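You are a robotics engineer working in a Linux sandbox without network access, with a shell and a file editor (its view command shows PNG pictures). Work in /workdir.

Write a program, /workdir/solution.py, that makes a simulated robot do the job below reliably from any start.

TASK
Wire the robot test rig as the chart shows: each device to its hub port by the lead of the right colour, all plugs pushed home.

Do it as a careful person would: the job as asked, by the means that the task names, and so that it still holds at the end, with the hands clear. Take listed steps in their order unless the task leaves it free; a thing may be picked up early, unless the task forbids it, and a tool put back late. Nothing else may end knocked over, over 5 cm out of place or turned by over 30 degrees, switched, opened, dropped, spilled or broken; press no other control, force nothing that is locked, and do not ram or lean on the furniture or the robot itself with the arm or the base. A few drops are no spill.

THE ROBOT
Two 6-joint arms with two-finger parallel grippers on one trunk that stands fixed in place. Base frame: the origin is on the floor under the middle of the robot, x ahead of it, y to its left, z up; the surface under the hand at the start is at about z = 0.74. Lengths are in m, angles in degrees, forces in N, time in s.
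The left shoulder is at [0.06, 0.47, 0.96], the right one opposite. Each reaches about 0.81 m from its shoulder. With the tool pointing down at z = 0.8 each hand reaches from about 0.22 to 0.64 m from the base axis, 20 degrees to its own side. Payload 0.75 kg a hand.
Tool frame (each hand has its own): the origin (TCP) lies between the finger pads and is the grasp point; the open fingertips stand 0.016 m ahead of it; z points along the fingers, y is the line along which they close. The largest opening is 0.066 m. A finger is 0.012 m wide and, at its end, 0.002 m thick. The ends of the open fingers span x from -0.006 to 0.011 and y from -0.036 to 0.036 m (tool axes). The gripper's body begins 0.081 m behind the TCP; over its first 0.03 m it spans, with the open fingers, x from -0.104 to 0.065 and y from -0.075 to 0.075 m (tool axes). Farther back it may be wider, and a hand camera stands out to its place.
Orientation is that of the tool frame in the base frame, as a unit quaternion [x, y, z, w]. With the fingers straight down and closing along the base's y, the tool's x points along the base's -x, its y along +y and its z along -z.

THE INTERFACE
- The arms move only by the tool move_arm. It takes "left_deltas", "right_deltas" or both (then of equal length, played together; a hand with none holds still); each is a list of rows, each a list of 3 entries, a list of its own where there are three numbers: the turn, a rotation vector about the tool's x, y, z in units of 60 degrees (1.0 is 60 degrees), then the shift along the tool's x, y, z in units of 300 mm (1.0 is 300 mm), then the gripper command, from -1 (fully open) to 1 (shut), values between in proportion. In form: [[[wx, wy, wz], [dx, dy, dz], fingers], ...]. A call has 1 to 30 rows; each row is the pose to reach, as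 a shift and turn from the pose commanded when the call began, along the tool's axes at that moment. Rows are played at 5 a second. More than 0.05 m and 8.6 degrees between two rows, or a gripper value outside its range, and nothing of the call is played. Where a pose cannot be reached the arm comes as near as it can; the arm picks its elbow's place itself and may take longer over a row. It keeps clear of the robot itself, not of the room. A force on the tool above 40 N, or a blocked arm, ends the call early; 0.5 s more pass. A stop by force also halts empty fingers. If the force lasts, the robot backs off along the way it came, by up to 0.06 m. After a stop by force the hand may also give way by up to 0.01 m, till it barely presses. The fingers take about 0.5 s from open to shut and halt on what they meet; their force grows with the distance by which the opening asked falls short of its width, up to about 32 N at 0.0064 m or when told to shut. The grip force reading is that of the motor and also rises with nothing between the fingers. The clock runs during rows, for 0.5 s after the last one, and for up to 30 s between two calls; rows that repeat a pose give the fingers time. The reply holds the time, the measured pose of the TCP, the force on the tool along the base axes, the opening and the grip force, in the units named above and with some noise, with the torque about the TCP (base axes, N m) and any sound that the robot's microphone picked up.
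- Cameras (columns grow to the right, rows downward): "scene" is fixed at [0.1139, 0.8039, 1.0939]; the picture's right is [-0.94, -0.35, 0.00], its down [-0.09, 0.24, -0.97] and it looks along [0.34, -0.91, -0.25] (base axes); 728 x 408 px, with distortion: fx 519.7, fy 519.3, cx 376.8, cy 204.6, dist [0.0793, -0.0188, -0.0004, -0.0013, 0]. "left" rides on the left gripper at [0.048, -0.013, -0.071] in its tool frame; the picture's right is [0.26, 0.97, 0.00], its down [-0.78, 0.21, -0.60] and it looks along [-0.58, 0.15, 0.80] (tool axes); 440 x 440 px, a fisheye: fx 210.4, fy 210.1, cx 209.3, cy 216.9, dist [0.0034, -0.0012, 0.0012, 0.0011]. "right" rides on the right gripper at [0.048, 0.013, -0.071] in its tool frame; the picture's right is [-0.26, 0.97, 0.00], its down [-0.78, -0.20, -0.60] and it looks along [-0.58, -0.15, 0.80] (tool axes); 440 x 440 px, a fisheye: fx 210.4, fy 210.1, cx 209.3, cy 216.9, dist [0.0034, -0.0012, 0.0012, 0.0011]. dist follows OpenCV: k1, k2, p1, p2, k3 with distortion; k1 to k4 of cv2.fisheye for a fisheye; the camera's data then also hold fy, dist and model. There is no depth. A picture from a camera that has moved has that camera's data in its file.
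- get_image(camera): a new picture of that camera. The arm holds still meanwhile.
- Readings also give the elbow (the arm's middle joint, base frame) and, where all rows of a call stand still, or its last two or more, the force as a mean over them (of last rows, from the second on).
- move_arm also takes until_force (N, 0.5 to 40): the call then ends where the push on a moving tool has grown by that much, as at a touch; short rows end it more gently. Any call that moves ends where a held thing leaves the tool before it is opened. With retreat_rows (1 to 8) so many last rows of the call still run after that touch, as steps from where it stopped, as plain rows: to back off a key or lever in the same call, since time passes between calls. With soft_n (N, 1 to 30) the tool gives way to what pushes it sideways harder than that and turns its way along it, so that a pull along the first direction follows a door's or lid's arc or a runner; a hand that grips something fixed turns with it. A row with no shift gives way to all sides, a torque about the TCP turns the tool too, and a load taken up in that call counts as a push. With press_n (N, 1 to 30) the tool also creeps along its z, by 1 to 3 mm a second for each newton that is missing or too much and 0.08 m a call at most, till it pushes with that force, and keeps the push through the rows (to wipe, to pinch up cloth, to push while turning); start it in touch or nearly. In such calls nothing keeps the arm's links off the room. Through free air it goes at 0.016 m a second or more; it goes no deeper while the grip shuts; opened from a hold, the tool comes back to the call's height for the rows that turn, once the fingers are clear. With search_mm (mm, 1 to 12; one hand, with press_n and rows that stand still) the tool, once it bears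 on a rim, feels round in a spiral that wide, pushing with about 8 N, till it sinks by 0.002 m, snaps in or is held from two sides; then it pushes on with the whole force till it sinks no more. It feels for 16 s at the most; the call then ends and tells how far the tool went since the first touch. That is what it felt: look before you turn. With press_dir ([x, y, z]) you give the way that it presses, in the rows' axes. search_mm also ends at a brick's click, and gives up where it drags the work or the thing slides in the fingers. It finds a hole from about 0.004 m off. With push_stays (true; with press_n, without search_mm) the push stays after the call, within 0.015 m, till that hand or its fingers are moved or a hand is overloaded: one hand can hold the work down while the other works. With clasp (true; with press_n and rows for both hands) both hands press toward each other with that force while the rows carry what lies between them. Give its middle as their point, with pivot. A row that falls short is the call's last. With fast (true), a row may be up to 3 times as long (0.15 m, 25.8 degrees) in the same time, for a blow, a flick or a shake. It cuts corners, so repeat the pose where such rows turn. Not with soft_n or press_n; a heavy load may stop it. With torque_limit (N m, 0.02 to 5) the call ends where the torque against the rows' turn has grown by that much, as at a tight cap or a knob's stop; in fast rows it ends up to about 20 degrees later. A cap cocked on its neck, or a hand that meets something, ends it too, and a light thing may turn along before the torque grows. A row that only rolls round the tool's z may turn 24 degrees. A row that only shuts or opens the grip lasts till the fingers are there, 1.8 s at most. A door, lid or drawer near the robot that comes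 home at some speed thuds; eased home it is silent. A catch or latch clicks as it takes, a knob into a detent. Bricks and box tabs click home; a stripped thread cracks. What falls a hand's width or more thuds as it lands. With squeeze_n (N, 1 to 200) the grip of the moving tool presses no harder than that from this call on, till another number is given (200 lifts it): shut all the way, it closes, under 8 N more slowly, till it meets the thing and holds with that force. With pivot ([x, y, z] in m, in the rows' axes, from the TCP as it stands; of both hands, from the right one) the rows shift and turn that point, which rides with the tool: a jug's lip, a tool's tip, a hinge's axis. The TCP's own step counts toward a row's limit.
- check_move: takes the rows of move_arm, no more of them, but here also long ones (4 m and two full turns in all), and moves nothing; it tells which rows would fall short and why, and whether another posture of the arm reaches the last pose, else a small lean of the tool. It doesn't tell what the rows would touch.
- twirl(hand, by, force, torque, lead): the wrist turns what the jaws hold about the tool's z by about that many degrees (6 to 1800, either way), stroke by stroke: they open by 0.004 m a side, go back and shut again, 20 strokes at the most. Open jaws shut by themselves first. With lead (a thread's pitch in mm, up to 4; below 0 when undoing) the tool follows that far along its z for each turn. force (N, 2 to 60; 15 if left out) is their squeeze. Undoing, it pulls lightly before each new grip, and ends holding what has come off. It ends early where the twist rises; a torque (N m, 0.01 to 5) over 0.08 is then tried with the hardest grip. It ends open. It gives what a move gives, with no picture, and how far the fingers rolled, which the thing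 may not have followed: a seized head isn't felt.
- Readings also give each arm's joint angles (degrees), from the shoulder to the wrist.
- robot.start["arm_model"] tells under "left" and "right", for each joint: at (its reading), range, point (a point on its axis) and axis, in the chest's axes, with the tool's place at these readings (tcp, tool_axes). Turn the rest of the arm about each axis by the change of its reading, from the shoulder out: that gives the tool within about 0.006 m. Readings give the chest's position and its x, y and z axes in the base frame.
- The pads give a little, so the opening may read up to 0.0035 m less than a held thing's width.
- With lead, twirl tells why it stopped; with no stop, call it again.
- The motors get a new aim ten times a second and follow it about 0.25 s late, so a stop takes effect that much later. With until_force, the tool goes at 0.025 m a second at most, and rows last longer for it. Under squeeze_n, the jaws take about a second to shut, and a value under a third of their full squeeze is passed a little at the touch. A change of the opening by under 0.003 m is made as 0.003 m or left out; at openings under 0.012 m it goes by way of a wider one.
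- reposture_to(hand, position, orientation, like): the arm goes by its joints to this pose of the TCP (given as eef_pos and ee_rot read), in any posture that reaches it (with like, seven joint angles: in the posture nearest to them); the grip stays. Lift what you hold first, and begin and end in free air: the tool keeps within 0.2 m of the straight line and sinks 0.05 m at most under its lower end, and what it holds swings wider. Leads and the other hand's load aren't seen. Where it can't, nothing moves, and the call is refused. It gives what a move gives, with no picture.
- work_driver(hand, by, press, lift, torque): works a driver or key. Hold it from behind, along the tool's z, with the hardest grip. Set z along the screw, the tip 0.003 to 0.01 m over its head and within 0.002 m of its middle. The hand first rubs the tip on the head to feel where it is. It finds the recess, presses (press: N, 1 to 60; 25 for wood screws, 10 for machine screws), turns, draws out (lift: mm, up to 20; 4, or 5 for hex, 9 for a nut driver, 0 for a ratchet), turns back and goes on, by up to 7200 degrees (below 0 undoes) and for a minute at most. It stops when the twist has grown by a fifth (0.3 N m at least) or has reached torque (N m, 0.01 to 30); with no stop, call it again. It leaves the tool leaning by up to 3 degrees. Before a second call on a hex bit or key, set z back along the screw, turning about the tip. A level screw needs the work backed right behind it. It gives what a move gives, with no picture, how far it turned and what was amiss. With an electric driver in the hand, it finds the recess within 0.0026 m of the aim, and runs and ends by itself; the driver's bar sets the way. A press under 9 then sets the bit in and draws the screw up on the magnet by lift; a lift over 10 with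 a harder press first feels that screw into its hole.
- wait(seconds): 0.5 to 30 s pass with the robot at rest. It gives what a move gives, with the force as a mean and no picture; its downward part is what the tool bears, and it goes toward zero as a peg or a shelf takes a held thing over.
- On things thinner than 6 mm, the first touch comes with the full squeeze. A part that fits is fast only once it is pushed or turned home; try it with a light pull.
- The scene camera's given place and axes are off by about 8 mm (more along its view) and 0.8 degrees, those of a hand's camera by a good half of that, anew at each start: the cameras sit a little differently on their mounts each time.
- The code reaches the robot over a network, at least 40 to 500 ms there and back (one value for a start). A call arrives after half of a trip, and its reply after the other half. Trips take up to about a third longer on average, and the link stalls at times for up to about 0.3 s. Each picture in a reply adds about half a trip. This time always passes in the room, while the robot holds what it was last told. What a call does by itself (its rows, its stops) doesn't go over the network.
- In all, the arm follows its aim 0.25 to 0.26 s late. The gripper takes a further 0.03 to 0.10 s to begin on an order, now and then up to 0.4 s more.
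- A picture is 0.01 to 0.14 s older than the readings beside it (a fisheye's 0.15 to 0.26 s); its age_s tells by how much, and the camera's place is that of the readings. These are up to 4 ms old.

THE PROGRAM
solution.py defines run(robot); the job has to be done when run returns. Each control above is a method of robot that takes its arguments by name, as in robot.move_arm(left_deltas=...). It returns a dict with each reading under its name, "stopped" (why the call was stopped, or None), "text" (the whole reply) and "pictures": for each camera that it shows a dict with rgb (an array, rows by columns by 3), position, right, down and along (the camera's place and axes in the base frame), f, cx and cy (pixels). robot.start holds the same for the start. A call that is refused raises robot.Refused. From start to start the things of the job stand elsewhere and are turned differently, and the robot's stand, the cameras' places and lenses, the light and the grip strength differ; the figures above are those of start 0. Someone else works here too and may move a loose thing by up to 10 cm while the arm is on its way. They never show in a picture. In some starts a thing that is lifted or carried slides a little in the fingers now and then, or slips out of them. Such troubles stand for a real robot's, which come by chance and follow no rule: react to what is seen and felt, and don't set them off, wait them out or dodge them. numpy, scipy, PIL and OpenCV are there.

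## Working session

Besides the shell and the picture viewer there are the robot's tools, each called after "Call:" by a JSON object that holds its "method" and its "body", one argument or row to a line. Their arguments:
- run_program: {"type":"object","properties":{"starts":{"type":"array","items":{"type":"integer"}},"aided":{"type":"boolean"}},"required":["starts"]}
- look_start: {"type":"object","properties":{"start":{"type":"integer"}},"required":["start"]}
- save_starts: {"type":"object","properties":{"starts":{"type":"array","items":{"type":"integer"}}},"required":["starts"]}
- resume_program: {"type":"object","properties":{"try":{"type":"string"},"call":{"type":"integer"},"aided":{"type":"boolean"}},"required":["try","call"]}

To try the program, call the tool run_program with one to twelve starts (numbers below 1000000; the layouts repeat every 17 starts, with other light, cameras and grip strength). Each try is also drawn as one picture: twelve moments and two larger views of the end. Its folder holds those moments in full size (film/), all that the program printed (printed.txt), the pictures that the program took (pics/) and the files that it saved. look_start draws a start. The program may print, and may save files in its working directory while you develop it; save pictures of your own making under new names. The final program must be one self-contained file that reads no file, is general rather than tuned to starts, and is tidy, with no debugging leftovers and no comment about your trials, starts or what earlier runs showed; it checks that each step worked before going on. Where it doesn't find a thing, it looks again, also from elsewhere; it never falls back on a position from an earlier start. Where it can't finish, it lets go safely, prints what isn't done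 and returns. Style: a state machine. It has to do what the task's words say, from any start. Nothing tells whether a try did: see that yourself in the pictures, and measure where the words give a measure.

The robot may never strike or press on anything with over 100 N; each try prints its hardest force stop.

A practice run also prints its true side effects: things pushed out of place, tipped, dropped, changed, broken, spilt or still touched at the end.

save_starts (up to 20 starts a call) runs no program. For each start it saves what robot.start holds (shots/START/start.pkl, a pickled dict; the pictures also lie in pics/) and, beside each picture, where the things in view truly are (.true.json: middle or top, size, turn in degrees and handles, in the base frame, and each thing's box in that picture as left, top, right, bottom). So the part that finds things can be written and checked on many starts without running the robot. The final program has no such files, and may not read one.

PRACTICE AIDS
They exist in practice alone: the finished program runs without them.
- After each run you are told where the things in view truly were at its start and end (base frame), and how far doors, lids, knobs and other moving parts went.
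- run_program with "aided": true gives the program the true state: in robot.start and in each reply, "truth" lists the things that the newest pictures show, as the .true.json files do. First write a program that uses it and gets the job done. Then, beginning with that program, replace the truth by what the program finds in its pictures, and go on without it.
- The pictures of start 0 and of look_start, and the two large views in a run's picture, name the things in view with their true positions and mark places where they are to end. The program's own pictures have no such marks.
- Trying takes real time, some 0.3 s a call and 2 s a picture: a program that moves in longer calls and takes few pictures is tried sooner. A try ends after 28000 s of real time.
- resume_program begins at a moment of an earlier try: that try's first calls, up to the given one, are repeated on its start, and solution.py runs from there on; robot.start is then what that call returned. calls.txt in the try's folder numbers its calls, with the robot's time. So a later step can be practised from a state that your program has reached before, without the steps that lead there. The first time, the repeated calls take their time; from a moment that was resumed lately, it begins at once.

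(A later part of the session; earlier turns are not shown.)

```bash
cd /workdir/dev; cat parts/d_job.py
```

```text
def grip_at(pitch, below, along=0.0, yaw=0.0):
    """The hand's pose in the frame of a thing that it holds, with the fingertips so far below the thing's axis."""
    return hand_pose((along, 0, 7.8 * MM * abs(np.sin(pitch)) + 16 * MM * np.cos(pitch) - below), yaw, pitch)


def raised(frame, height):
    return shifted(frame, (0, 0, height))


# ---------------------------------------------------------------------------------- the job

WIRING = {"red": 0, "yellow": 1, "white": 2, "orange": 3, "blue": 4, "black": 5}
STRADDLE, LET_GO = 28 * MM, 22 * MM
PLUG_GRIPS = [(grip_at(pitch * DEG, 5.5 * MM, -3 * MM), abs(pitch - 16) * DEG) for pitch in (15, 20, 10, 25, 30, 35)]
CORD_GRIPS = [(grip_at(pitch * DEG, 3 * MM, 0, yaw * DEG), (pitch + yaw / 9) * DEG) for pitch in (5, 15, 25) for yaw in (0, 180)]


@dataclass
class Plan:
    """With which arm and grip a plug is taken, and by how much it is rolled on its way into the socket."""
    arm: Arm
    grip: np.ndarray
    roll: float
    cost: float


class Job:
    """The state machine: each state is a method that returns the next one.

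    The leads are plugged in from the middle outwards. A cord that is plugged in would trap any loose
    plug under it, so such plugs are first laid further out.
    """

    TRAVEL_Z = TABLE_Z + 0.09
    CHART = np.array([[0.1, -0.22, 0, 0.3, 0.22, 0.35]])
    CORD_MARGIN = 55 * MM
    CORD_SPAN = 0.29
    PUSHES = (12, 17, 21, 25)
    MOST_VISITS, MOST_SEARCHES, MOST_INSPECTIONS, MOST_REFUSALS = 20, 6, 8, 6

    def __init__(self, robot):
        self.robot, self.model, self.table = robot, RigModel(), TableMap()
        self.calibration = Calibration(self.model.search([Picture(data) for data in robot.start["pictures"].values()]))
        self.arms = [Arm(robot, side, self.calibration) for side in SIDES]
        self.plugs = {colour: PlugModel(colour) for colour in WIRING}
        self.loose = {colour: [] for colour in WIRING}
        self.last_seen = {colour: self.seat(socket) for colour, socket in WIRING.items()}
        self.order = []
        self.filled, self.doubted = {}, []
        self.visits, self.searches, self.fumbles, self.repushes = (collections.Counter() for _ in range(4))
        self.inspections = self.refusals = self.jams = self.known_pops = 0
        self.inspected = False
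        self.arm = self.plug = self.socket = self.lane = self.target = self.view = self.plan = self.held = self.taken = None

    def run(self):
        state = self.survey
        while state:
            state = self.step(state)

    def step(self, state):
        """Runs one state. After a refused call the hand lets go safely; too many of them end the job."""
        try:
            return state()
        except self.robot.Refused as refusal:
            self.refusals += 1
            print("Refused:", refusal)
            return self.recover if self.refusals < self.MOST_REFUSALS else self.report

    # ------------------------------------------------------------------------------ what is where

    @property
    def rig(self):
        return self.calibration.rig()

    @staticmethod
    def sockets(colour):
        """The device's socket and the hub's port for that lead."""
        return [WIRING[colour], WIRING[colour] + len(DEVICE_Y)]

    def open_sockets(self, colour):
        return [socket for socket in self.sockets(colour) if socket not in self.filled]

    def pending(self):
        return [colour for colour in WIRING if self.open_sockets(colour)]

    def lying(self, colour):
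        """The poses of that lead's loose plugs, as far as they are known, from right to left."""
        return sorted((fit.pose for fit in self.loose[colour][:len(self.open_sockets(colour))]), key=lambda plug: plug[1, 3])

    def pops(self):
        """How often a plug was heard to come out of a socket."""
        return sum(arm.pops for arm in self.arms)

    def plug_for(self, socket):
        return next(self.plugs[colour] for colour in WIRING if socket in self.sockets(colour))

    def seat(self, socket, roll=0.0):
        """The pose of a plug that is home in the socket."""
        return self.rig @ pose((-PlugModel.HALF[0], SOCKET_Y[socket], SOCKET_Z), (roll, 0, 0))

    def flat(self, frame, height=PlugModel.HALF[2]):
        """The pose, set level at that height over the table."""
        return pose((frame[0, 3], frame[1, 3], self.rig[2, 3] + height), (0, 0, heading(frame)))

    def outward(self, colour, places):
        """How far places lie from the rig's middle, towards the side of that lead's device."""
        return np.sign(DEVICE_Y[WIRING[colour]]) * apply(inv(self.rig), places)[..., 1]

    def look(self, colours=(), anchor=False):
        """Takes a picture with the working arm, and notes the rig and the loose plugs of these colours."""
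        arm = self.arm
        picture = arm.look()
        picture.rig = self.calibration.observe(arm, picture, self.model, set(range(len(SOCKET_Y))) - set(self.filled), not anchor)
        camera = self.calibration.camera(arm, picture.angles, picture.read)
        arm.anchor = picture.pose @ inv(camera) if anchor else np.eye(4)
        picture.pose = arm.anchor @ camera
        if colours:
            self.note(picture, colours)
        return picture

    def note(self, picture, colours):
        """Brings the table's map and the loose plugs of these colours up to date with a picture."""
        camera, picture.found = inv(picture.pose), {}
        self.table.update(picture)
        seated = [apply(camera @ self.seat(socket), (along, 0, 0)) for socket in self.filled for along in (0, -12 * MM)]
        for colour in colours:
            plug = self.plugs[colour]
            found = [fit for fit in plug.on_table(picture, self.rig)
                     if all(np.linalg.norm(np.cross(unit(fit.frame[:3, 3]), place)) > 10 * MM for place in seated)]
            kept = [old for old in self.loose[colour] if not plug.missing(picture, camera @ old.pose)]
            self.loose[colour] = distinct(sorted(found + kept, key=lambda fit: -fit.quality), 14 * MM)
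            picture.found[colour] = [fit.pose for fit in found]

    def standing_out(self, picture, socket):
        """How far a picture shows the socket's plug to stand out: endlessly if it is gone, None if it doesn't tell."""
        plug, seat = self.plug_for(socket), inv(picture.pose) @ self.seat(socket)
        if abs(inv(seat)[1, 3]) > 0.07 or not picture.shows(picture.project(plug.probes(seat)[0], seat)).all():
            return None
        if plug.missing(picture, seat):
            return np.inf if self.pops() else None
        return plug.protrusion(picture, seat)

    def forget_target(self):
        colour = self.plug.colour
        self.loose[colour] = [fit for fit in self.loose[colour] if distance(fit.pose, self.target) > 14 * MM]
        self.last_seen[colour] = self.target

    # ------------------------------------------------------------------------------ planning

    def working_order(self):
        """The leads of one side from the inner to the outer one, then those of the other side."""
        def inmost(colour):
            return min((self.outward(colour, plug[:3, 3]) for plug in self.lying(colour)), default=np.inf)

        ranked = sorted(WIRING, key=inmost)
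        return sorted(ranked, key=lambda colour: DEVICE_Y[WIRING[colour]] * DEVICE_Y[WIRING[ranked[0]]] < 0)

    def lane_of(self, colour, colours):
        """How far out that lead has to lie to keep clear of the cords that are plugged in before it."""
        earlier = [self.seat(socket)[:3, 3] for other in colours[:colours.index(colour)] for socket in self.sockets(other)]
        return max((self.outward(colour, place) for place in earlier), default=-np.inf) + self.CORD_MARGIN

    def in_the_way(self, colours):
        """The outermost plug that lies where an earlier lead's cord will come: its colour, pose and lane."""
        for colour in reversed(colours):
            lane = self.lane_of(colour, colours)
            plugs = sorted(self.lying(colour), key=lambda plug: -self.outward(colour, plug[:3, 3]))
            if plugs and self.outward(colour, plugs[-1][:3, 3]) < lane - 8 * MM and self.visits[colour] < self.MOST_VISITS / 2:
                if len(plugs) > 1 and self.outward(colour, plugs[0][:3, 3]) < lane + 35 * MM:
                    return colour, plugs[0], lane + 55 * MM
                return colour, plugs[-1], lane
        return None

    def clear_of_rig(self, hand, opening, spared=None):
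        """Whether the hand at that pose keeps clear of the rig, the chart and the plugs in other sockets."""
        points = apply(inv(self.rig) @ hand, Fingers.hull(opening))[:, None]
        plugs = [np.array([-45, -7, -7, 0, 7, 7]) * MM + np.tile([0, SOCKET_Y[socket], SOCKET_Z], 2)
                 for socket in self.filled if socket != spared]
        boxes = np.vstack([self.model.BOXES, self.model.TOPPINGS, self.CHART, *plugs])
        return not ((points > boxes[:, :3] - 3 * MM) & (points < boxes[:, 3:] + 3 * MM)).all(-1).any()

    def ways_to_take(self, hold, grips, arms):
        """The plans by which a hand can take a lead at that pose, each with its joint angles and ease there."""
        colour = self.plug.colour
        for arm, (grip, cost) in itertools.product(arms, grips):
            angles, ease = arm.reach([raised(hold @ grip, 0.06), hold @ grip], arm.rest)
            if ease > 0 and self.clear_of_rig(hold @ grip, STRADDLE):
                yield Plan(arm, grip, 0.0, cost + 8 * DEG * (arm.sign * DEVICE_Y[WIRING[colour]] < 0)), angles, ease

    @staticmethod
    def strain(ease):
        return 3 * max(0, 14 * DEG - ease)

    def plan_to_take(self, hold, grips, arms):
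        """The easiest way for one of the arms to take a lead at that pose in order to lay it elsewhere, or None."""
        ways = min(self.ways_to_take(hold, grips, arms), key=lambda way: way[0].cost + self.strain(way[2]), default=[None])
        return ways[0]

    def plan_to_plug(self, plug, socket):
        """The easiest way to take a plug that lies at this pose to the socket, or None."""
        plans = []
        for plan, angles, ease in self.ways_to_take(plug, PLUG_GRIPS, self.arms):
            for roll in -plan.arm.sign * np.arange(0, 31, 5) * DEG:
                home = self.seat(socket, roll) @ plan.grip
                way = [raised(plug @ plan.grip, 0.07), shifted(home, (-0.04, 0, 0.04)), shifted(home, (0.012, 0, 0))]
                least = min(ease, plan.arm.reach(way, angles)[1])
                if least > 0 and self.clear_of_rig(home, LET_GO, socket):
                    plans.append(Plan(plan.arm, plan.grip, roll, plan.cost + abs(roll) + self.strain(least)))
                    if not self.strain(least):
                        break
        return min(plans, key=lambda plan: plan.cost, default=None)

    def free_spots(self, plug):
        """Poses on bare table for the plug that is now at this pose, the best first."""
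        colour, furthest = self.plug.colour, self.rig[0, 3] - 0.075
        ahead, aside = np.arange(furthest, max(0.3, furthest - 0.16), -0.006), np.arange(-0.56, 0.56, 0.006) + self.rig[1, 3]
        spots = np.array(list(itertools.product(ahead, aside, [plug[2, 3]])))
        bend = apply(self.flat(self.target), (-0.16, 0, 0))
        yaws = np.clip(np.arctan2(spots[:, 1] - bend[1], np.abs(spots[:, 0] - bend[0])), -35 * DEG, 35 * DEG)
        axes = np.stack([np.cos(yaws), np.sin(yaws), 0 * yaws], axis=1)
        gaps = np.min([self.table.clearance(spots + along * MM * axes) for along in (-22, -8, 6, 20)], axis=0)
        costs = (np.hypot(spots[:, 0] - np.clip(plug[0, 3], 0.34, furthest - 0.015), spots[:, 1] - plug[1, 3])
                 + 6 * np.maximum(26 * MM - gaps, 0) + 10 * np.maximum(self.lane + 5 * MM - self.outward(colour, spots), 0))
        for socket in set(self.sockets(colour)) & set(self.filled):
            costs += 10 * np.maximum(np.linalg.norm(spots - self.seat(socket)[:3, 3], axis=1) - self.CORD_SPAN, 0)
        for index, part in itertools.product(np.argsort(costs)[:400:8], (0, 0.35, 0.7)):
            yield self.flat(pose(spots[index], (0, 0, yaws[index] + part * wrap(heading(plug) - yaws[index]))))

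    # ------------------------------------------------------------------------------ ways to move

    def use(self, arm):
        """Makes this the working arm, with the other one parked."""
        if arm is not self.arm:
            for other in self.arms:
                if other is not arm:
                    self.arm = other
                    self.travel(other.park)
            self.arm = arm

    def travel(self, target):
        """Takes the empty hand to the target, above everything on the table."""
        arm = self.arm
        height = max(self.TRAVEL_Z, min(arm.pose[2, 3], target[2, 3]))
        way = [raised(end, max(0, height - end[2, 3])) for end in (arm.pose, target)] + [target]
        if arm.reach(way, arm.angles)[1] < 0:
            way[1:1] = [hand_pose((way[0][:3, 3] + way[1][:3, 3]) / 2)]
        arm.move(*way, hold=2)
        if distance(arm.pose, target) > 10 * MM:
            arm.resume()
            arm.move(target, hold=2)

    def overlook(self, x, y, height=0.13):
        """Takes the open hand of that side over this place, or as near to it as it reaches."""
        self.use(self.arms[int(y < 0)] if abs(y) > 0.05 else self.arm)
        self.arm.opening = FULL_OPENING
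        self.travel(self.arm.within_reach(hand_pose((max(x, 0.3), y, TABLE_Z + height), 0, 8 * DEG)))

    def lower_onto(self, hand):
        """Lowers the open fingers step by step. Returns whether nothing was in their way."""
        for height in np.array([20, 9, 3, 0]) * MM:
            stopped = self.arm.move(raised(hand, height), step=10 * MM)
            if stopped or height < 10 * MM and distance(self.arm.pose, raised(hand, height)) > 5 * MM + height / 3:
                return False
        return True

    def holding(self):
        return 11.5 * MM < self.arm.width < 14.5 * MM

    def check_hold(self, picture):
        """Measures how the plug sits in the fingers. Returns whether it is still fit to be plugged in."""
        plug = PlugModel(self.plug.colour, shaded=True)
        fit = plug.fit(picture, self.arm.hand @ self.taken, plug.HELD, (8, 5, 3, 2)) if self.holding() else None
        if fit:
            self.held = inv(self.arm.hand) @ fit.frame
        last_resort = self.visits[plug.colour] > 0.7 * self.MOST_VISITS and self.holding()
        return last_resort or fit is not None and not plug.covered(picture, fit.frame)

    def aim(self, depth, aside=0.0, rise=0.0):
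        """The hand's pose that puts the plug's tip so deep into the socket, and so far off its middle."""
        return self.seat(self.socket, self.plan.roll) @ pose((depth - self.plug.length, aside, rise)) @ inv(self.held)

    def tip(self):
        """Where the plug's tip is, from the socket's mouth."""
        return apply(inv(self.seat(self.socket, self.plan.roll)) @ self.arm.pose @ self.held, self.plug.tip) - [PlugModel.HALF[0], 0, 0]
< truncated lines 287-319 >
... in self.pending() if self.visits[colour] < self.MOST_VISITS]
        if self.doubted:
            return self.retake
        if (self.pops() > self.known_pops or not colours and not self.inspected) and self.inspections < self.MOST_INSPECTIONS:
            return self.inspect
        most = 2 if any(self.loose[colour] for colour in colours) else self.MOST_SEARCHES
        for colour in colours:
            if len(self.loose[colour]) < len(self.open_sockets(colour)) and self.searches[colour] < most:
                self.plug = self.plugs[colour]
                return self.search
        self.order = self.order or self.working_order()
        colours = [colour for colour in self.order if colour in colours and self.loose[colour]]
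        if not colours:
            return self.finish
        colours.sort(key=lambda colour: len(self.open_sockets(colour)))
        nuisance = self.in_the_way(colours)
        if nuisance:
            (colour, self.target, self.lane), self.socket = nuisance, None
        else:
            colour, self.lane = colours[0], -np.inf
            pairs = zip(self.lying(colour), sorted(self.open_sockets(colour), key=lambda socket: SOCKET_Y[socket]))
            self.target, self.socket = max(pairs, key=lambda pair: abs(pair[0][1, 3] - self.seat(pair[1])[1, 3]))
        self.plug, self.inspected = self.plugs[colour], False
        self.visits[colour] += 1
        return self.approach

    def search(self):
        """Looks over the table, from where the lead was last seen on, till its loose plugs are found."""
        colour, count = self.plug.colour, self.searches[self.plug.colour]
        self.searches[colour] += 1
        last = (self.lying(colour) + [self.last_seen[colour]])[0][:2, 3]
        places = itertools.product(self.rig[0, 3] - np.array([0.07, 0.18]) - 0.02 * (count % 3), np.arange(-0.5, 0.55, 0.11) + 0.04 * (count % 2))
        for x, y in sorted(places, key=lambda place: np.linalg.norm(place - last))[:8 + 6 * count]:
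            self.overlook(x, y)
            self.look(self.pending())
            if len(self.loose[colour]) >= len(self.open_sockets(colour)):
                self.searches[colour] = 0
                break
        return self.choose

    def approach(self):
        """Hovers over the plug till a picture shows it where the hand is aimed, and sees whether it lies free."""
        colour = self.plug.colour
        for _ in range(4):
            plug = self.flat(self.target)
            self.plan = None if self.socket is None else self.plan_to_plug(plug, self.socket)
            if self.plan is None:
                self.socket, self.plan = None, self.plan_to_take(plug, PLUG_GRIPS, self.arms)
            if self.plan is None:
                self.overlook(min(plug[0, 3], self.rig[0, 3] - 0.06), plug[1, 3], 0.1)
            else:
                self.use(self.plan.arm)
                self.arm.opening = STRADDLE + 8 * MM
                hover = raised(plug @ self.plan.grip, 0.05)
                if distance(self.arm.pose, hover) < 0.03:
                    self.arm.move(hover, hold=2)
                else:
                    self.travel(hover)
            self.view = self.look([colour])
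            found = [other for other in self.view.found[colour] if distance(other, plug) < 0.035]
            if not found:
                if self.plug.missing(self.view, inv(self.view.pose) @ plug) or not self.plug.trace(self.view, inv(self.view.pose) @ plug, 3):
                    self.forget_target()
                    return self.choose
                return self.tug
            self.target = min(found, key=lambda other: distance(other, plug))
            if distance(plug, self.target) > 20 * MM:
                self.note(self.view, self.pending())
            if distance(plug, self.target) < 8 * MM and abs(wrap(heading(plug) - heading(self.target))) < 12 * DEG:
                return self.grasp if self.plan and self.fumbles[colour] < 2 else self.tug
        return self.choose

    def grasp(self):
        """Takes the plug. Its cord may hold its tail up, so a light grip first strokes it flat onto the table."""
        arm, plug, seen = self.arm, self.flat(self.target), inv(self.view.pose) @ self.target
        room = self.plug.room(self.view, seen, seen @ pose((-3 * MM, 0, 0)))
        if room.min() < 11.5 * MM or self.plug.covered(self.view, seen):
            return self.tug
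        jaws = np.clip(room - 4 * MM, 9 * MM, STRADDLE / 2)
        arm.opening = jaws.sum()
        self.fumbles[self.plug.colour] += 1
        if not self.lower_onto(plug @ pose((0, (jaws[0] - jaws[1]) / 2, 5 * MM)) @ self.plan.grip):
            return self.withdraw
        arm.grip(0, 3, squeeze=3)
        arm.move(raised(arm.pose, (plug @ self.plan.grip)[2, 3] - arm.pose[2, 3]), step=2 * MM, hold=2, force=np.array([0, 0, -4.0]))
        stopped = arm.grip(0, 3)
        offset = to_six(self.plan.grip @ inv(arm.pose) @ plug) * [1, 0, 1, 0, 1, 0]
        self.held = self.taken = inv(self.plan.grip) @ from_six(offset)
        self.disturb()
        if stopped or not self.holding():
            return self.withdraw
        low = arm.pose
        arm.move(raised(low, 0.05), step=15 * MM, hold=2)
        if not self.check_hold(self.look()):
            if arm.width > MM:
                self.lower_onto(raised(low, 2 * MM))
            return self.withdraw
        self.fumbles[self.plug.colour] = self.jams = 0
        return self.set_down if self.socket is None else self.carry

    def disturb(self):
        """Notes that the target leaves its place, and that its cord may shift the other plugs."""
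        self.forget_target()
        for fit in itertools.chain(*self.loose.values()):
            fit.quality *= 0.3

    def tug(self):
        """Takes a plug that doesn't lie free by its cord, and draws it out backwards."""
        seen = inv(self.view.pose) @ self.target
        holds = [seen @ pose((-26 * MM, 0, 0))] + self.plug.trace(self.view, seen, 12)
        rooms = [min(self.plug.room(self.view, seen, hold).min(), 14 * MM) - 0.3 * MM * index for index, hold in enumerate(holds)]
        self.fumbles[self.plug.colour] = 0
        for arms, index in itertools.product(([self.arm], self.arms), np.argsort(rooms)[::-1]):
            hold = self.flat(self.view.pose @ holds[index], 2.5 * MM)
            self.plan = self.plan_to_take(hold, CORD_GRIPS, arms)
            if self.plan:
                break
        else:
            return self.choose
        self.use(self.plan.arm)
        arm = self.arm
        arm.opening = 18 * MM
        self.travel(raised(hold @ self.plan.grip, 0.05))
        self.lower_onto(hold @ self.plan.grip)
        arm.resume()
        arm.move(arm.pose, force=np.array([0, 0, -3.0]))
        arm.grip(0, 5, squeeze=12)
        self.disturb()
        if not MM < arm.width < 14.5 * MM:
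            return self.withdraw
        self.held = inv(self.plan.grip) @ pose((distance(hold, self.target), 0, 2 * MM))
        for back in (50 * MM, 25 * MM):
            drawn = hold @ pose((-back, 0, 8 * MM)) @ self.plan.grip
            if drawn[0, 3] > 0.25 and self.clear_of_rig(drawn, LET_GO) and arm.reach([drawn], arm.angles)[1] > 0:
                arm.move(raised(arm.pose, 8 * MM), drawn, step=8 * MM)
                break
        return self.set_down

    def carry(self):
        """Brings the plug before its socket, over the cords that are plugged in."""
        way = raised(self.arm.pose, 0.02), raised(self.aim(-35 * MM), 0.04), self.aim(-30 * MM), self.aim(-17 * MM)
        stopped = self.arm.move(*way, step=20 * MM, hold=2)
        return self.enter if not stopped and self.check_hold(self.look(anchor=True)) else self.set_down

    def enter(self):
        """Feels for the socket's mouth with a light push, at the aim first and then above and below it."""
        arm = self.arm
        for rise in np.array([0, 2.5, -2.5, 5, -5]) * MM:
            for depth in np.array([-11, -6, -3, -2, -1.5]) * MM:
                arm.move(self.aim(depth, 0, rise), step=3 * MM, hold=2)
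                if depth > -4 * MM and np.linalg.norm(self.tip()[1:] - [0, rise]) < 1.1 * MM:
                    break
            if not self.holding() or np.linalg.norm(self.tip()[1:] - [0, rise]) > 4 * MM:
                break
            self.press((3 * MM, 0, rise), 4)
            if self.tip()[0] < 2.2 * MM:
                self.press(self.tip() + [MM, 0, 0], 11)
            if self.tip()[0] > 2.0 * MM:
                return self.push
            arm.move(self.aim(-24 * MM, 0, rise), self.aim(-17 * MM, 0, rise), step=6 * MM, hold=2)
            if not self.check_hold(self.look(anchor=True)):
                break
        arm.move(self.aim(-25 * MM), step=8 * MM)
        return self.set_down

    def push(self):
        """Pushes harder step by step till the plug snaps in, then right home."""
        line = self.tip()[1:]
        for force in self.PUSHES:
            if self.press((min(self.tip()[0] + 2 * MM, self.plug.length), *line), force):
                self.filled[self.socket] = self.plan
                self.press((self.plug.length, *line), max(force, 22))
                return self.release
            if self.arm.reply["stopped"] or not self.holding():
                break
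        self.arm.move(self.aim(-25 * MM, *line), step=5 * MM, hold=2)
        self.jams += 1
        return self.straighten if self.jams < 3 else self.set_down

    def straighten(self):
        """Raises the nose of a plug that jammed, since its cord tends to hold its tail up in the fingers."""
        arm = self.arm
        self.held = self.taken = self.taken @ turn_about(PlugModel.HALF * [1, 0, -1], (0, 7 * DEG, 0))
        if arm.reach([self.aim(-30 * MM), self.aim(self.plug.length + 12 * MM)], arm.angles)[1] < 0:
            return self.set_down
        stopped = arm.move(self.aim(-35 * MM), self.aim(-17 * MM), step=8 * MM, hold=2)
        return self.enter if not stopped and self.check_hold(self.look(anchor=True)) else self.set_down

    def release(self):
        """Eases the push, lets the plug go, backs away and looks at it."""
        arm, place = self.arm, self.seat(self.socket)[:3, 3]
        self.last_seen[self.plug.colour] = self.seat(self.socket)
        self.press(self.tip(), 5)
        arm.grip(LET_GO, 2)
        arm.move(arm.pose @ pose((0, 0, -0.04)), step=10 * MM)
        arm.opening = FULL_OPENING
        self.travel(arm.within_reach(hand_pose((place[0] - 0.07, place[1], TABLE_Z + 0.13), 0, 10 * DEG)))
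        self.look(self.pending())
        return self.choose

    def set_down(self):
        """Lays what the fingers hold on a bare spot of the table."""
        arm = self.arm
        lifted = raised(arm.pose, max(0, TABLE_Z + 0.065 - arm.pose[2, 3]))
        for spot in self.free_spots(arm.pose @ self.held) if arm.width > MM else ():
            hand = raised(spot @ inv(self.held), 2 * MM)
            way = [lifted, raised(hand, 0.05), raised(hand, 0.012), hand]
            if arm.reach(way, arm.angles)[1] > 0 and self.clear_of_rig(hand, STRADDLE):
                if not arm.move(*way[:-1], step=20 * MM):
                    arm.move(hand, step=5 * MM)
                break
        return self.withdraw

    def withdraw(self):
        """Opens the fingers, rises and looks again."""
        arm = self.arm
        self.last_seen[self.plug.colour] = arm.pose
        arm.grip(max(arm.opening, LET_GO), 2)
        arm.move(raised(arm.pose, max(0.01, self.TRAVEL_Z - arm.pose[2, 3])), step=15 * MM)
        arm.opening = FULL_OPENING
        self.travel(arm.within_reach(hand_pose((max(arm.pose[0, 3], 0.3), arm.pose[1, 3], TABLE_Z + 0.125), 0, 8 * DEG)))
        self.look(self.pending())
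        return self.choose

    def inspect(self):
        """Looks at every plug that should be home, and notes those that two views show gone or standing proud."""
        self.inspections, self.inspected, self.known_pops = self.inspections + 1, True, self.pops()
        side, allowed = self.arm.sign, 2 * MM if self.pops() else 3 * MM
        faults = {socket: [] for socket in sorted(self.filled, key=lambda socket: -side * SOCKET_Y[socket])}
        for aside, socket in itertools.product((-0.035, 0.02, -0.005), list(faults)):
            if socket not in faults or len(faults[socket]) > 1:
                continue
            x, y = self.seat(socket)[:2, 3]
            self.overlook(x - 0.06, y + side * aside)
            picture = self.look(anchor=True)
            for other in list(faults) if picture.rig else ():
                proud = self.standing_out(picture, other)
                if proud is not None and proud > allowed:
                    faults[other].append(proud)
                elif proud is not None:
                    del faults[other]
        for socket, found in faults.items():
            if len(found) > 1 and min(found) == np.inf:
                del self.filled[socket]
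                self.last_seen[self.plug_for(socket).colour] = self.seat(socket)
            elif len(found) > 1 and self.repushes[socket] < 3:
                self.doubted.append((socket, min(found)))
        return self.choose

    def retake(self):
        """Grips a plug that stands proud of its socket and pushes it home."""
        self.socket, proud = self.doubted.pop()
        self.plug, self.plan, self.inspected = self.plug_for(self.socket), self.filled[self.socket], False
        self.repushes[self.socket] += 1
        self.use(self.plan.arm)
        arm, self.held = self.arm, inv(self.plan.grip)
        hand = self.aim(self.plug.length - proud)
        arm.opening = STRADDLE if self.clear_of_rig(hand, STRADDLE, self.socket) else LET_GO
        self.travel(hand @ pose((0, 0, -0.05)))
        self.look(anchor=True)
        for back in (25, 12, 4, 0):
            arm.move(self.aim(self.plug.length - proud) @ pose((0, 0, -back * MM)), step=8 * MM)
        arm.grip(0, 3)
        if arm.width < MM:
            del self.filled[self.socket]
        line = self.tip()[1:]
        for force in self.PUSHES if self.holding() else ():
            self.press((min(self.tip()[0] + 2 * MM, self.plug.length), *line), force)
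        return self.release

    def recover(self):
        """Goes on from where the arm stands after a refused call, laying down what it holds."""
        self.arm.take(self.robot.wait(seconds=0.5))
        if not self.order:
            return self.survey
        if self.arm.opening > 0:
            return self.withdraw
        self.arm.move(self.arm.pose @ pose((0.03, 0, -0.01)), step=5 * MM)
        return self.set_down

    def finish(self):
        """Parks the working arm."""
        self.travel(self.arm.park)
        return self.report

    def report(self):
        """Tells what is not done."""
        for colour in self.pending():
            print(f"Not done: the {colour} lead is not plugged in at both ends.")


def run(robot):
    Job(robot).run()
```

```bash
cd /workdir/dev; sed -n 280,325p parts/d_job.py; cat parts/b_zplug.py
```

```text
    def aim(self, depth, aside=0.0, rise=0.0):
        """The hand's pose that puts the plug's tip so deep into the socket, and so far off its middle."""
        return self.seat(self.socket, self.plan.roll) @ pose((depth - self.plug.length, aside, rise)) @ inv(self.held)

    def tip(self):
        """Where the plug's tip is, from the socket's mouth."""
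        return apply(inv(self.seat(self.socket, self.plan.roll)) @ self.arm.pose @ self.held, self.plug.tip) - [PlugModel.HALF[0], 0, 0]

    def press(self, place, force):
        """Sends the plug's tip to that place, pressing along the socket. Returns whether it snapped home."""
        self.arm.move(self.aim(*place), step=2 * MM, hold=2, force=force * self.rig[:3, 0], point=apply(self.held, self.plug.tip))
        return self.arm.heard("snap")

    # ------------------------------------------------------------------------------ the states

    def survey(self):
        """Each hand finds its own fingers, then views the rig and the leads from several poses."""
        for arm in self.arms:
            self.use(arm)
            self.travel(hand_pose((0.32, arm.sign * 0.3, 0.86)))
            views = []
            for opening in (20 * MM, FULL_OPENING):
                arm.grip(opening, 3)
                views.append((arm.look(), arm.width))
            arm.hand = Fingers.locate(views, arm.hand).frame
            pictures = []
            for back, aside, height, yaw, pitch in ((100, 270, 140, 0, 20), (100, 160, 140, -25, 25), (100, 70, 120, 20, 25),
                                                    (70, 130, 90, 0, 20), (70, 300, 90, 10, 15), (110, 370, 150, 0, 0),
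                                                    (120, 220, 150, 0, 0), (130, 70, 150, 0, 5)):
                x, y = self.rig[:2, 3]
                place = (x - back * MM, y + arm.sign * aside * MM, TABLE_Z + height * MM)
                arm.move(arm.within_reach(hand_pose(place, arm.sign * yaw * DEG, pitch * DEG)), hold=3)
                pictures.append(self.look())
            for picture in pictures[:2] + pictures[-3:]:
                self.note(picture, WIRING)
        return self.choose

    def choose(self):
        """Picks what to do next: check the sockets, seek a plug, lay one out of the way or plug one in."""
        colours = [colour for colour in self.pending() if self.visits[colour] < self.MOST_VISITS]
        if self.doubted:
            return self.retake
        if (self.pops() > self.known_pops or not colours and not self.inspected) and self.inspections < self.MOST_INSPECTIONS:
            return self.inspect
        most = 2 if any(self.loose[colour] for colour in colours) else self.MOST_SEARCHES
        for colour in colours:


# ---------------------------------------------------------------------------------- the plugs

HUES = {"red": (-5, 13.5), "orange": (18, 9.5), "yellow": (39.5, 16), "blue": (228, 20)}
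COLOURS = (*HUES, "white", "black")


def saturation(rgb):
    return np.ptp(rgb, axis=-1) / (rgb.max(-1) + 15)


def share(colour, rgb, shaded=False):
    """How surely each of the colours seen is that of this lead, from 0 to 1.

    Hues are taken with the table as grey, so that they hold where a lead's edge blurs into it.
    `shaded` by the fingers, white and black take on the tone of the room.
    """
    if colour in HUES:
        middle, half = HUES[colour]
        relative = rgb * (TABLE_RGB.mean() / TABLE_RGB)
        red, green, blue = np.moveaxis(relative, -1, 0)
        off = np.abs(wrap(np.arctan2(3 ** 0.5 * (green - blue), 2 * red - green - blue) - middle * DEG)) / DEG
        return ramp(off, half + 2, half - 2) * ramp(np.minimum(saturation(rgb), saturation(relative)), 0.17, 0.28)
    red, green, blue = np.moveaxis(rgb, -1, 0)
    if shaded:
        grey = ramp((green - red) / (green + 15), 0.12, 0.07) * ramp(saturation(rgb), 0.36, 0.28)
    else:
        grey = ramp((green - (red + blue) / 2) / (green + 15), 0.125, 0.06) * ramp(saturation(rgb), 0.27, 0.17)
    return grey * (ramp(rgb.max(-1), 42, 62) if colour == "white" else ramp(rgb.max(-1), 145, 110))


def cluttered(picture, pixels, colours=COLOURS):
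    """Whether these pixels show a lead of one of the colours."""
    rgb = sample(picture.smooth, pixels)
    return picture.shows(pixels) & (np.max([share(colour, rgb) for colour in colours], axis=0) > 0.6)


class PlugModel:
    """The plug of one lead: a rounded box with a strain relief behind and a metal tip in front."""

    HALF, ROUND, TAIL = np.array([13, 7, 7]) * MM, 2 * MM, 25 * MM
    PINS = ("white", "orange")
    LYING = spread((4 * MM, 4 * MM, 0.5 * MM), (1.5 * DEG, 1.5 * DEG, 10 * DEG))
    HELD = spread((2 * MM, 0.3 * MM, 0.5 * MM), (0.3 * DEG, 0.7 * DEG, 0.4 * DEG))
    SEATED = spread((3 * MM, 0.7 * MM, 0.3 * MM), (8 * DEG, 1 * DEG, 2 * DEG))
    NEARBY = np.array([pose((x * MM, y * MM, 0), (0, 0, yaw * DEG))
                       for x in range(-8, 9, 2) for y in range(-4, 5, 2) for yaw in range(-15, 16, 6)])

    def __init__(self, colour, shaded=False):
        self.colour, self.shaded = colour, shaded
        self.length, self.radius = (14 * MM, 1.75 * MM) if colour in self.PINS else (10 * MM, 2.75 * MM)
        self.tip = np.array([self.HALF[0] + self.length, 0, 0])
        inner, rods = self.HALF - self.ROUND, []
        for axis, first, second in itertools.product(range(3), (-1, 1), (-1, 1)):
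            ends = inner * np.roll([[-1, first, second], [1, first, second]], axis, axis=1)
            rods.append((ends, (self.ROUND, self.ROUND), 11 if axis == 0 else 8, False))
        rods.append((np.outer([-14 * MM, MM - self.TAIL], [1, 0, 0]), (3.9 * MM, 2.8 * MM), 6, False))
        rods.append((np.outer([14 * MM, self.tip[0] - MM], [1, 0, 0]), (self.radius, self.radius), 7, True))
        rows = [(point, unit(ends[1] - ends[0]), sign * radius, metal, 2 * rod + (sign > 0))
                for rod, (ends, radii, count, metal) in enumerate(rods) for sign in (-1, 1)
                for point, radius in zip(np.linspace(*ends, count), np.linspace(*radii, count))]
        self.spine, self.along, self.offset, self.metal, self.groups = (np.array(column) for column in zip(*rows))

    def shown_at(self, picture, points):
        """How surely the picture has this lead's colour at points in the camera's frame."""
        pixels = picture.pixels(points)
        return share(self.colour, sample(picture.rgb, pixels)) * picture.shows(pixels)

    def stands_out(self, inside, outside):
        """How surely colours just inside the outline are the plug's. Black mirrors the table, so darkness counts too."""
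        own = share(self.colour, inside, self.shaded)
        if self.colour != "black":
            return own
        return np.maximum(own, ramp(inside[..., 1] / (outside[..., 1] + 1), 0.75, 0.55) * ramp(saturation(inside), 0.35, 0.25))

    def gap(self, points):
        """How far points lie outside the plug."""
        body = np.linalg.norm(np.maximum(np.abs(points) - self.HALF + self.ROUND, 0), axis=-1) - self.ROUND
        x = points[..., 0]
        radius = np.where(x > 0, self.radius, np.interp(x, (-self.TAIL, -self.HALF[0]), (2.7 * MM, 4 * MM)))
        core = np.maximum(np.hypot(points[..., 1], points[..., 2]) - radius, np.maximum(x - self.tip[0], -self.TAIL - x))
        return np.minimum(body, core)

    def passes(self, frame, points):
        """By how much the camera's lines of sight through these points of the plug's frame miss the plug."""
        rays = unit(points - inv(frame)[:3, 3])
        return self.gap(points[..., None, :] + np.arange(-30, 31, 1.5)[:, None] * MM * rays[..., None, :]).min(-1)

    def outline(self, frame):
        """The points of the silhouette as seen from the camera, the way out from each, and their numbers."""
        outward = unit(np.cross(self.along, self.spine - inv(frame)[:3, 3])) * np.sign(self.offset)[:, None]
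        points = self.spine + outward * np.abs(self.offset)[:, None]
        free = np.flatnonzero(self.passes(frame, points + 0.3 * MM * outward) > 0)
        return points[free], outward[free], free

    def edges(self, picture, frame, reach):
        """The silhouette's points and where the picture has them."""
        points, outward, used = self.outline(frame)
        pixels, normals = picture.normals(points, self.along[used], frame)
        normals = normals * np.sign(((picture.project(points + MM * outward, frame) - pixels) * normals).sum(1))[:, None]
        metal = self.metal[used, None]

        def rate(inside, outside):
            if self.colour == "black":
                coloured = self.stands_out(inside, outside) * ramp(outside[..., 1] - inside[..., 1], 5, 30)
            else:
                coloured = np.maximum(self.stands_out(inside, outside) - share(self.colour, outside), 0)
            return np.where(metal, 0.3 * ramp(np.ptp(inside, axis=-1), 45, 25), coloured)

        found, seen = picture.find_edges(pixels, normals, reach, rate)
        seen &= picture.shows(found, margin=False) & (~metal[:, 0] | (reach <= 2))
        return points[seen], found[seen], normals[seen], self.groups[used][seen]

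    def probes(self, frame):
        """Points that should show the plug's colour; then their neighbours outside and the tip, which should not."""
        points, outward, used = self.outline(frame)
        metal = self.metal[used]
        return (points - 1.5 * MM * outward)[~metal], np.vstack([(points + 2 * MM * outward)[~metal], points[metal]])

    def compare(self, picture, inside, outside):
        """At probes in the camera's frame: how much of the plug shows, how well its colour fills it, how much spills."""
        pixels = picture.pixels(inside)
        shown = picture.shows(pixels)
        own = self.stands_out(sample(picture.rgb, pixels), sample(picture.rgb, picture.pixels(outside[..., :shown.shape[-1], :])))
        return shown.mean(-1), (own * shown).sum(-1) / np.maximum(shown.sum(-1), 10), self.shown_at(picture, outside).mean(-1)

    def best_of(self, picture, frame):
        """The pose near this one at which the picture looks most like a plug, and how much (1 at best)."""
        frames = frame @ self.NEARBY
        probes = (points @ frames[:, :3, :3].swapaxes(1, 2) + frames[:, None, :3, 3] for points in self.probes(frame))
        shown, filled, spilt = self.compare(picture, *probes)
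        scores = (filled - spilt) * np.sqrt(shown)
        return frames[scores.argmax()], scores.max()

    def fit(self, picture, guess, covariance, reaches=(4, 3, 2)):
        """Fits the plug's pose as seen from the camera. Returns the fit, or None where no such plug shows."""
        fit = Fit(picture, guess, covariance, lambda frame, reach: self.edges(picture, frame, reach), reaches)
        fit.shown, filled, spilt = self.compare(picture, *(apply(fit.frame, points) for points in self.probes(fit.frame)))
        fit.likeness = filled - spilt
        fit.outlined = fit.agreeing.sum() / max(picture.shows(picture.project(self.outline(fit.frame)[0], fit.frame)).sum(), 1)
        return fit if fit.agreeing.sum() >= 10 and filled > 0.55 else None

    def protrusion(self, picture, seat):
        """How far the plug stands out of its seat in a socket, however it is rolled, or None where it doesn't show."""
        fits = [self.fit(picture, seat @ pose(turn=(roll * DEG, 0, 0)), self.SEATED, (6, 4, 3, 2)) for roll in (0, 22, 45, 68)]
        best = max(filter(None, fits), key=lambda fit: fit.likeness + fit.outlined, default=None)
        return best and -to_six(inv(seat) @ best.frame)[0]

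    def missing(self, picture, frame):
        """Whether the picture shows the place of a plug at that pose well, and no such plug there."""
        shown = picture.shows(picture.project(self.probes(frame)[0], frame)).all()
        return shown and np.linalg.norm(frame[:3, 3]) < 0.28 and self.best_of(picture, frame)[1] < 0.3

    def trace(self, picture, frame, steps):
        """Poses along the cord as far as it shows, 8 mm apart, each with its x towards the plug."""
        turns = np.arange(-36, 37, 4) * DEG
        ahead = np.stack([apply(pose(turn=(0, 0, turn)), np.outer([-5, -9, -13, -17], [MM, 0, 0])) for turn in turns])
        frames = [frame @ pose((-self.TAIL, 0, -3 * MM))]
        while len(frames) <= steps:
            scores = self.shown_at(picture, apply(frames[-1], ahead)).mean(1)
            if scores.max() < 0.2:
                break
            turn = np.average(turns, weights=scores ** 4 * (np.abs(turns - turns[scores.argmax()]) < 15 * DEG))
            frames.append(frames[-1] @ pose(turn=(0, 0, turn)) @ pose((-8 * MM, 0, 0)))
        return frames[1:]

    def covered(self, picture, frame):
        """Whether another lead's cord runs onto the plug's body from beside it."""
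        points = np.stack(np.meshgrid(np.arange(-42, 46, 0.7), np.arange(-18, 19, 0.7), [5]), axis=-1)[:, :, 0] * MM
        pixels, clearance = picture.project(points, frame), self.passes(frame, points)
        on_body, beside = (clearance < -1.2 * MM) & (points[..., 0] > -self.HALF[0] - 2 * MM), clearance > 4 * MM
        rgb = sample(picture.smooth, pixels)
        foreign = share(self.colour, rgb, self.shaded) < 0.5
        for colour in set(COLOURS) - {self.colour}:
            cord = foreign & (share(colour, rgb) > 0.5) & (picture.shows(pixels) | (colour != "black"))
            count, patches = cv2.connectedComponents(cord.astype(np.uint8), connectivity=4)
            if any(min(on_body[patches == patch].sum(), beside[patches == patch].sum()) >= 20 for patch in range(1, count)):
                return True
        return False

    def room(self, picture, frame, hold):
        """How far the table is bare to the left and to the right of a hold on the lead, up to 20 mm."""
        across = np.arange(5, 21) * MM
        points = np.stack(np.meshgrid(np.arange(-6, 7, 3) * MM, np.outer([1, -1], across), [0]), axis=-1).reshape(2, len(across), -1, 3)
        points = apply(inv(frame) @ hold, points) * [1, 1, 0] - [0, 0, 3 * MM]
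        taken = (cluttered(picture, picture.project(points, frame)) & (self.passes(frame, points) > 2 * MM)).any(-1)
        return np.where(taken, across, across[-1]).min(1)

    def blobs(self, picture, rig):
        """The middles of the patches of this colour on the table that are too thick for a cord."""
        grain = 1.5 * MM
        ahead, aside = np.arange(-0.29, 0.12, grain) + rig[0, 3], np.arange(-0.3, 0.3, grain) + picture.pose[1, 3]
        ground = np.stack(np.meshgrid(ahead, aside, [rig[2, 3] + self.HALF[2]], indexing="ij"), axis=-1)[:, :, 0]
        local = apply(inv(rig), ground)
        free = ((local[..., 0] < 0) | (np.abs(local[..., 1]) > 0.39)) & (np.abs(local[..., 1]) < 0.63) & picture.overlooks(ground)
        pixels, own = picture.project(ground[free], inv(picture.pose)), np.zeros(free.shape, np.uint8)
        own[free] = picture.shows(pixels) & (share(self.colour, sample(picture.smooth, pixels)) > 0.5)
        depth = cv2.distanceTransform(cv2.morphologyEx(own, cv2.MORPH_CLOSE, np.ones((4, 4))), cv2.DIST_L2, 5) * grain
        smooth = cv2.GaussianBlur(depth, (0, 0), 2)
        thick = (depth > (5 * MM if self.colour in HUES else 4 * MM)) & (depth < 17 * MM)
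        peaks = thick & (smooth == cv2.dilate(smooth, np.ones((9, 9))))
        return ground[peaks][np.argsort(-smooth[peaks])[:8]]

    def on_bare_table(self, picture, frame):
        """Whether table shows round the plug, and a grey one is as much lighter or darker than it as it should be."""
        around = sample(picture.rgb, picture.project(self.probes(frame)[1] * [1.1, 1.3, 1], frame))
        table = (around[:, 1] > 1.06 * around[:, [0, 2]].max(-1)).mean()
        if self.colour in HUES:
            return table > 0.2
        top = sample(picture.rgb, picture.project(self.HALF * [0, 0, 1], frame))
        return table > 0.4 and (top.mean() > 0.85 * np.percentile(around.mean(-1), 75)) == (self.colour == "white")

    def on_table(self, picture, rig):
        """The fits of all such plugs that the picture shows lying before the rig, each with its `pose` in the room."""
        found = []
        for middle in self.blobs(picture, rig):
            trials = [self.best_of(picture, inv(picture.pose) @ pose(middle, (0, 0, yaw))) for yaw in np.arange(0, 360, 30) * DEG]
            best = int(np.argmax([score for _, score in trials]))
            fits = [self.fit(picture, trials[turn % 12][0], self.LYING) for turn in (best, best + 6)]
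            scores = [fit.likeness + fit.outlined + 0.15 * len(self.trace(picture, fit.frame, 3)) if fit else 0.8 for fit in fits]
            fit = fits[int(np.argmax(scores))]
            if fit and fit.shown > 0.7 and fit.likeness + fit.outlined > 1.05 and self.on_bare_table(picture, fit.frame):
                fit.pose = picture.pose @ fit.frame
                fit.quality = fit.likeness * fit.outlined * fit.shown * min(np.ptp(scores), 0.4) / np.linalg.norm(fit.frame[:3, 3])
                found.append(fit)
        return distinct(sorted(found, key=lambda fit: -fit.quality), 12 * MM)


def distinct(sightings, gap):
    """The sightings without those that lie within the gap of an earlier one."""
    kept = []
    for sighting in sightings:
        if all(distance(sighting.pose, other.pose) > gap for other in kept):
            kept.append(sighting)
    return kept


class TableMap:
    """Where on the table something lies, as the hand cameras last saw it."""

    GRAIN, CORNER = 2 * MM, np.array([0.2, -0.62])

    def __init__(self):
        cells = np.stack(np.meshgrid(np.arange(210), np.arange(620), indexing="ij"), axis=-1)
        self.places = np.dstack([self.CORNER + self.GRAIN * cells, np.full(cells.shape[:2], TABLE_Z + 3 * MM)])
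        self.taken = np.zeros(cells.shape[:2], bool)

    def update(self, picture):
        near = picture.overlooks(self.places)
        pixels = picture.project(self.places[near], inv(picture.pose))
        self.taken[near] = np.where(picture.shows(pixels), cluttered(picture, pixels), self.taken[near])

    def clearance(self, points):
        """How far points are from the nearest thing on the table."""
        taken = cv2.morphologyEx(self.taken.astype(np.uint8), cv2.MORPH_OPEN, np.ones((1, 2)))
        taken |= cv2.morphologyEx(self.taken.astype(np.uint8), cv2.MORPH_OPEN, np.ones((2, 1)))
        gaps = cv2.distanceTransform(1 - taken, cv2.DIST_L2, 5) * self.GRAIN
        return sample(gaps, (points[..., 1::-1] - self.CORNER[::-1]) / self.GRAIN)
```

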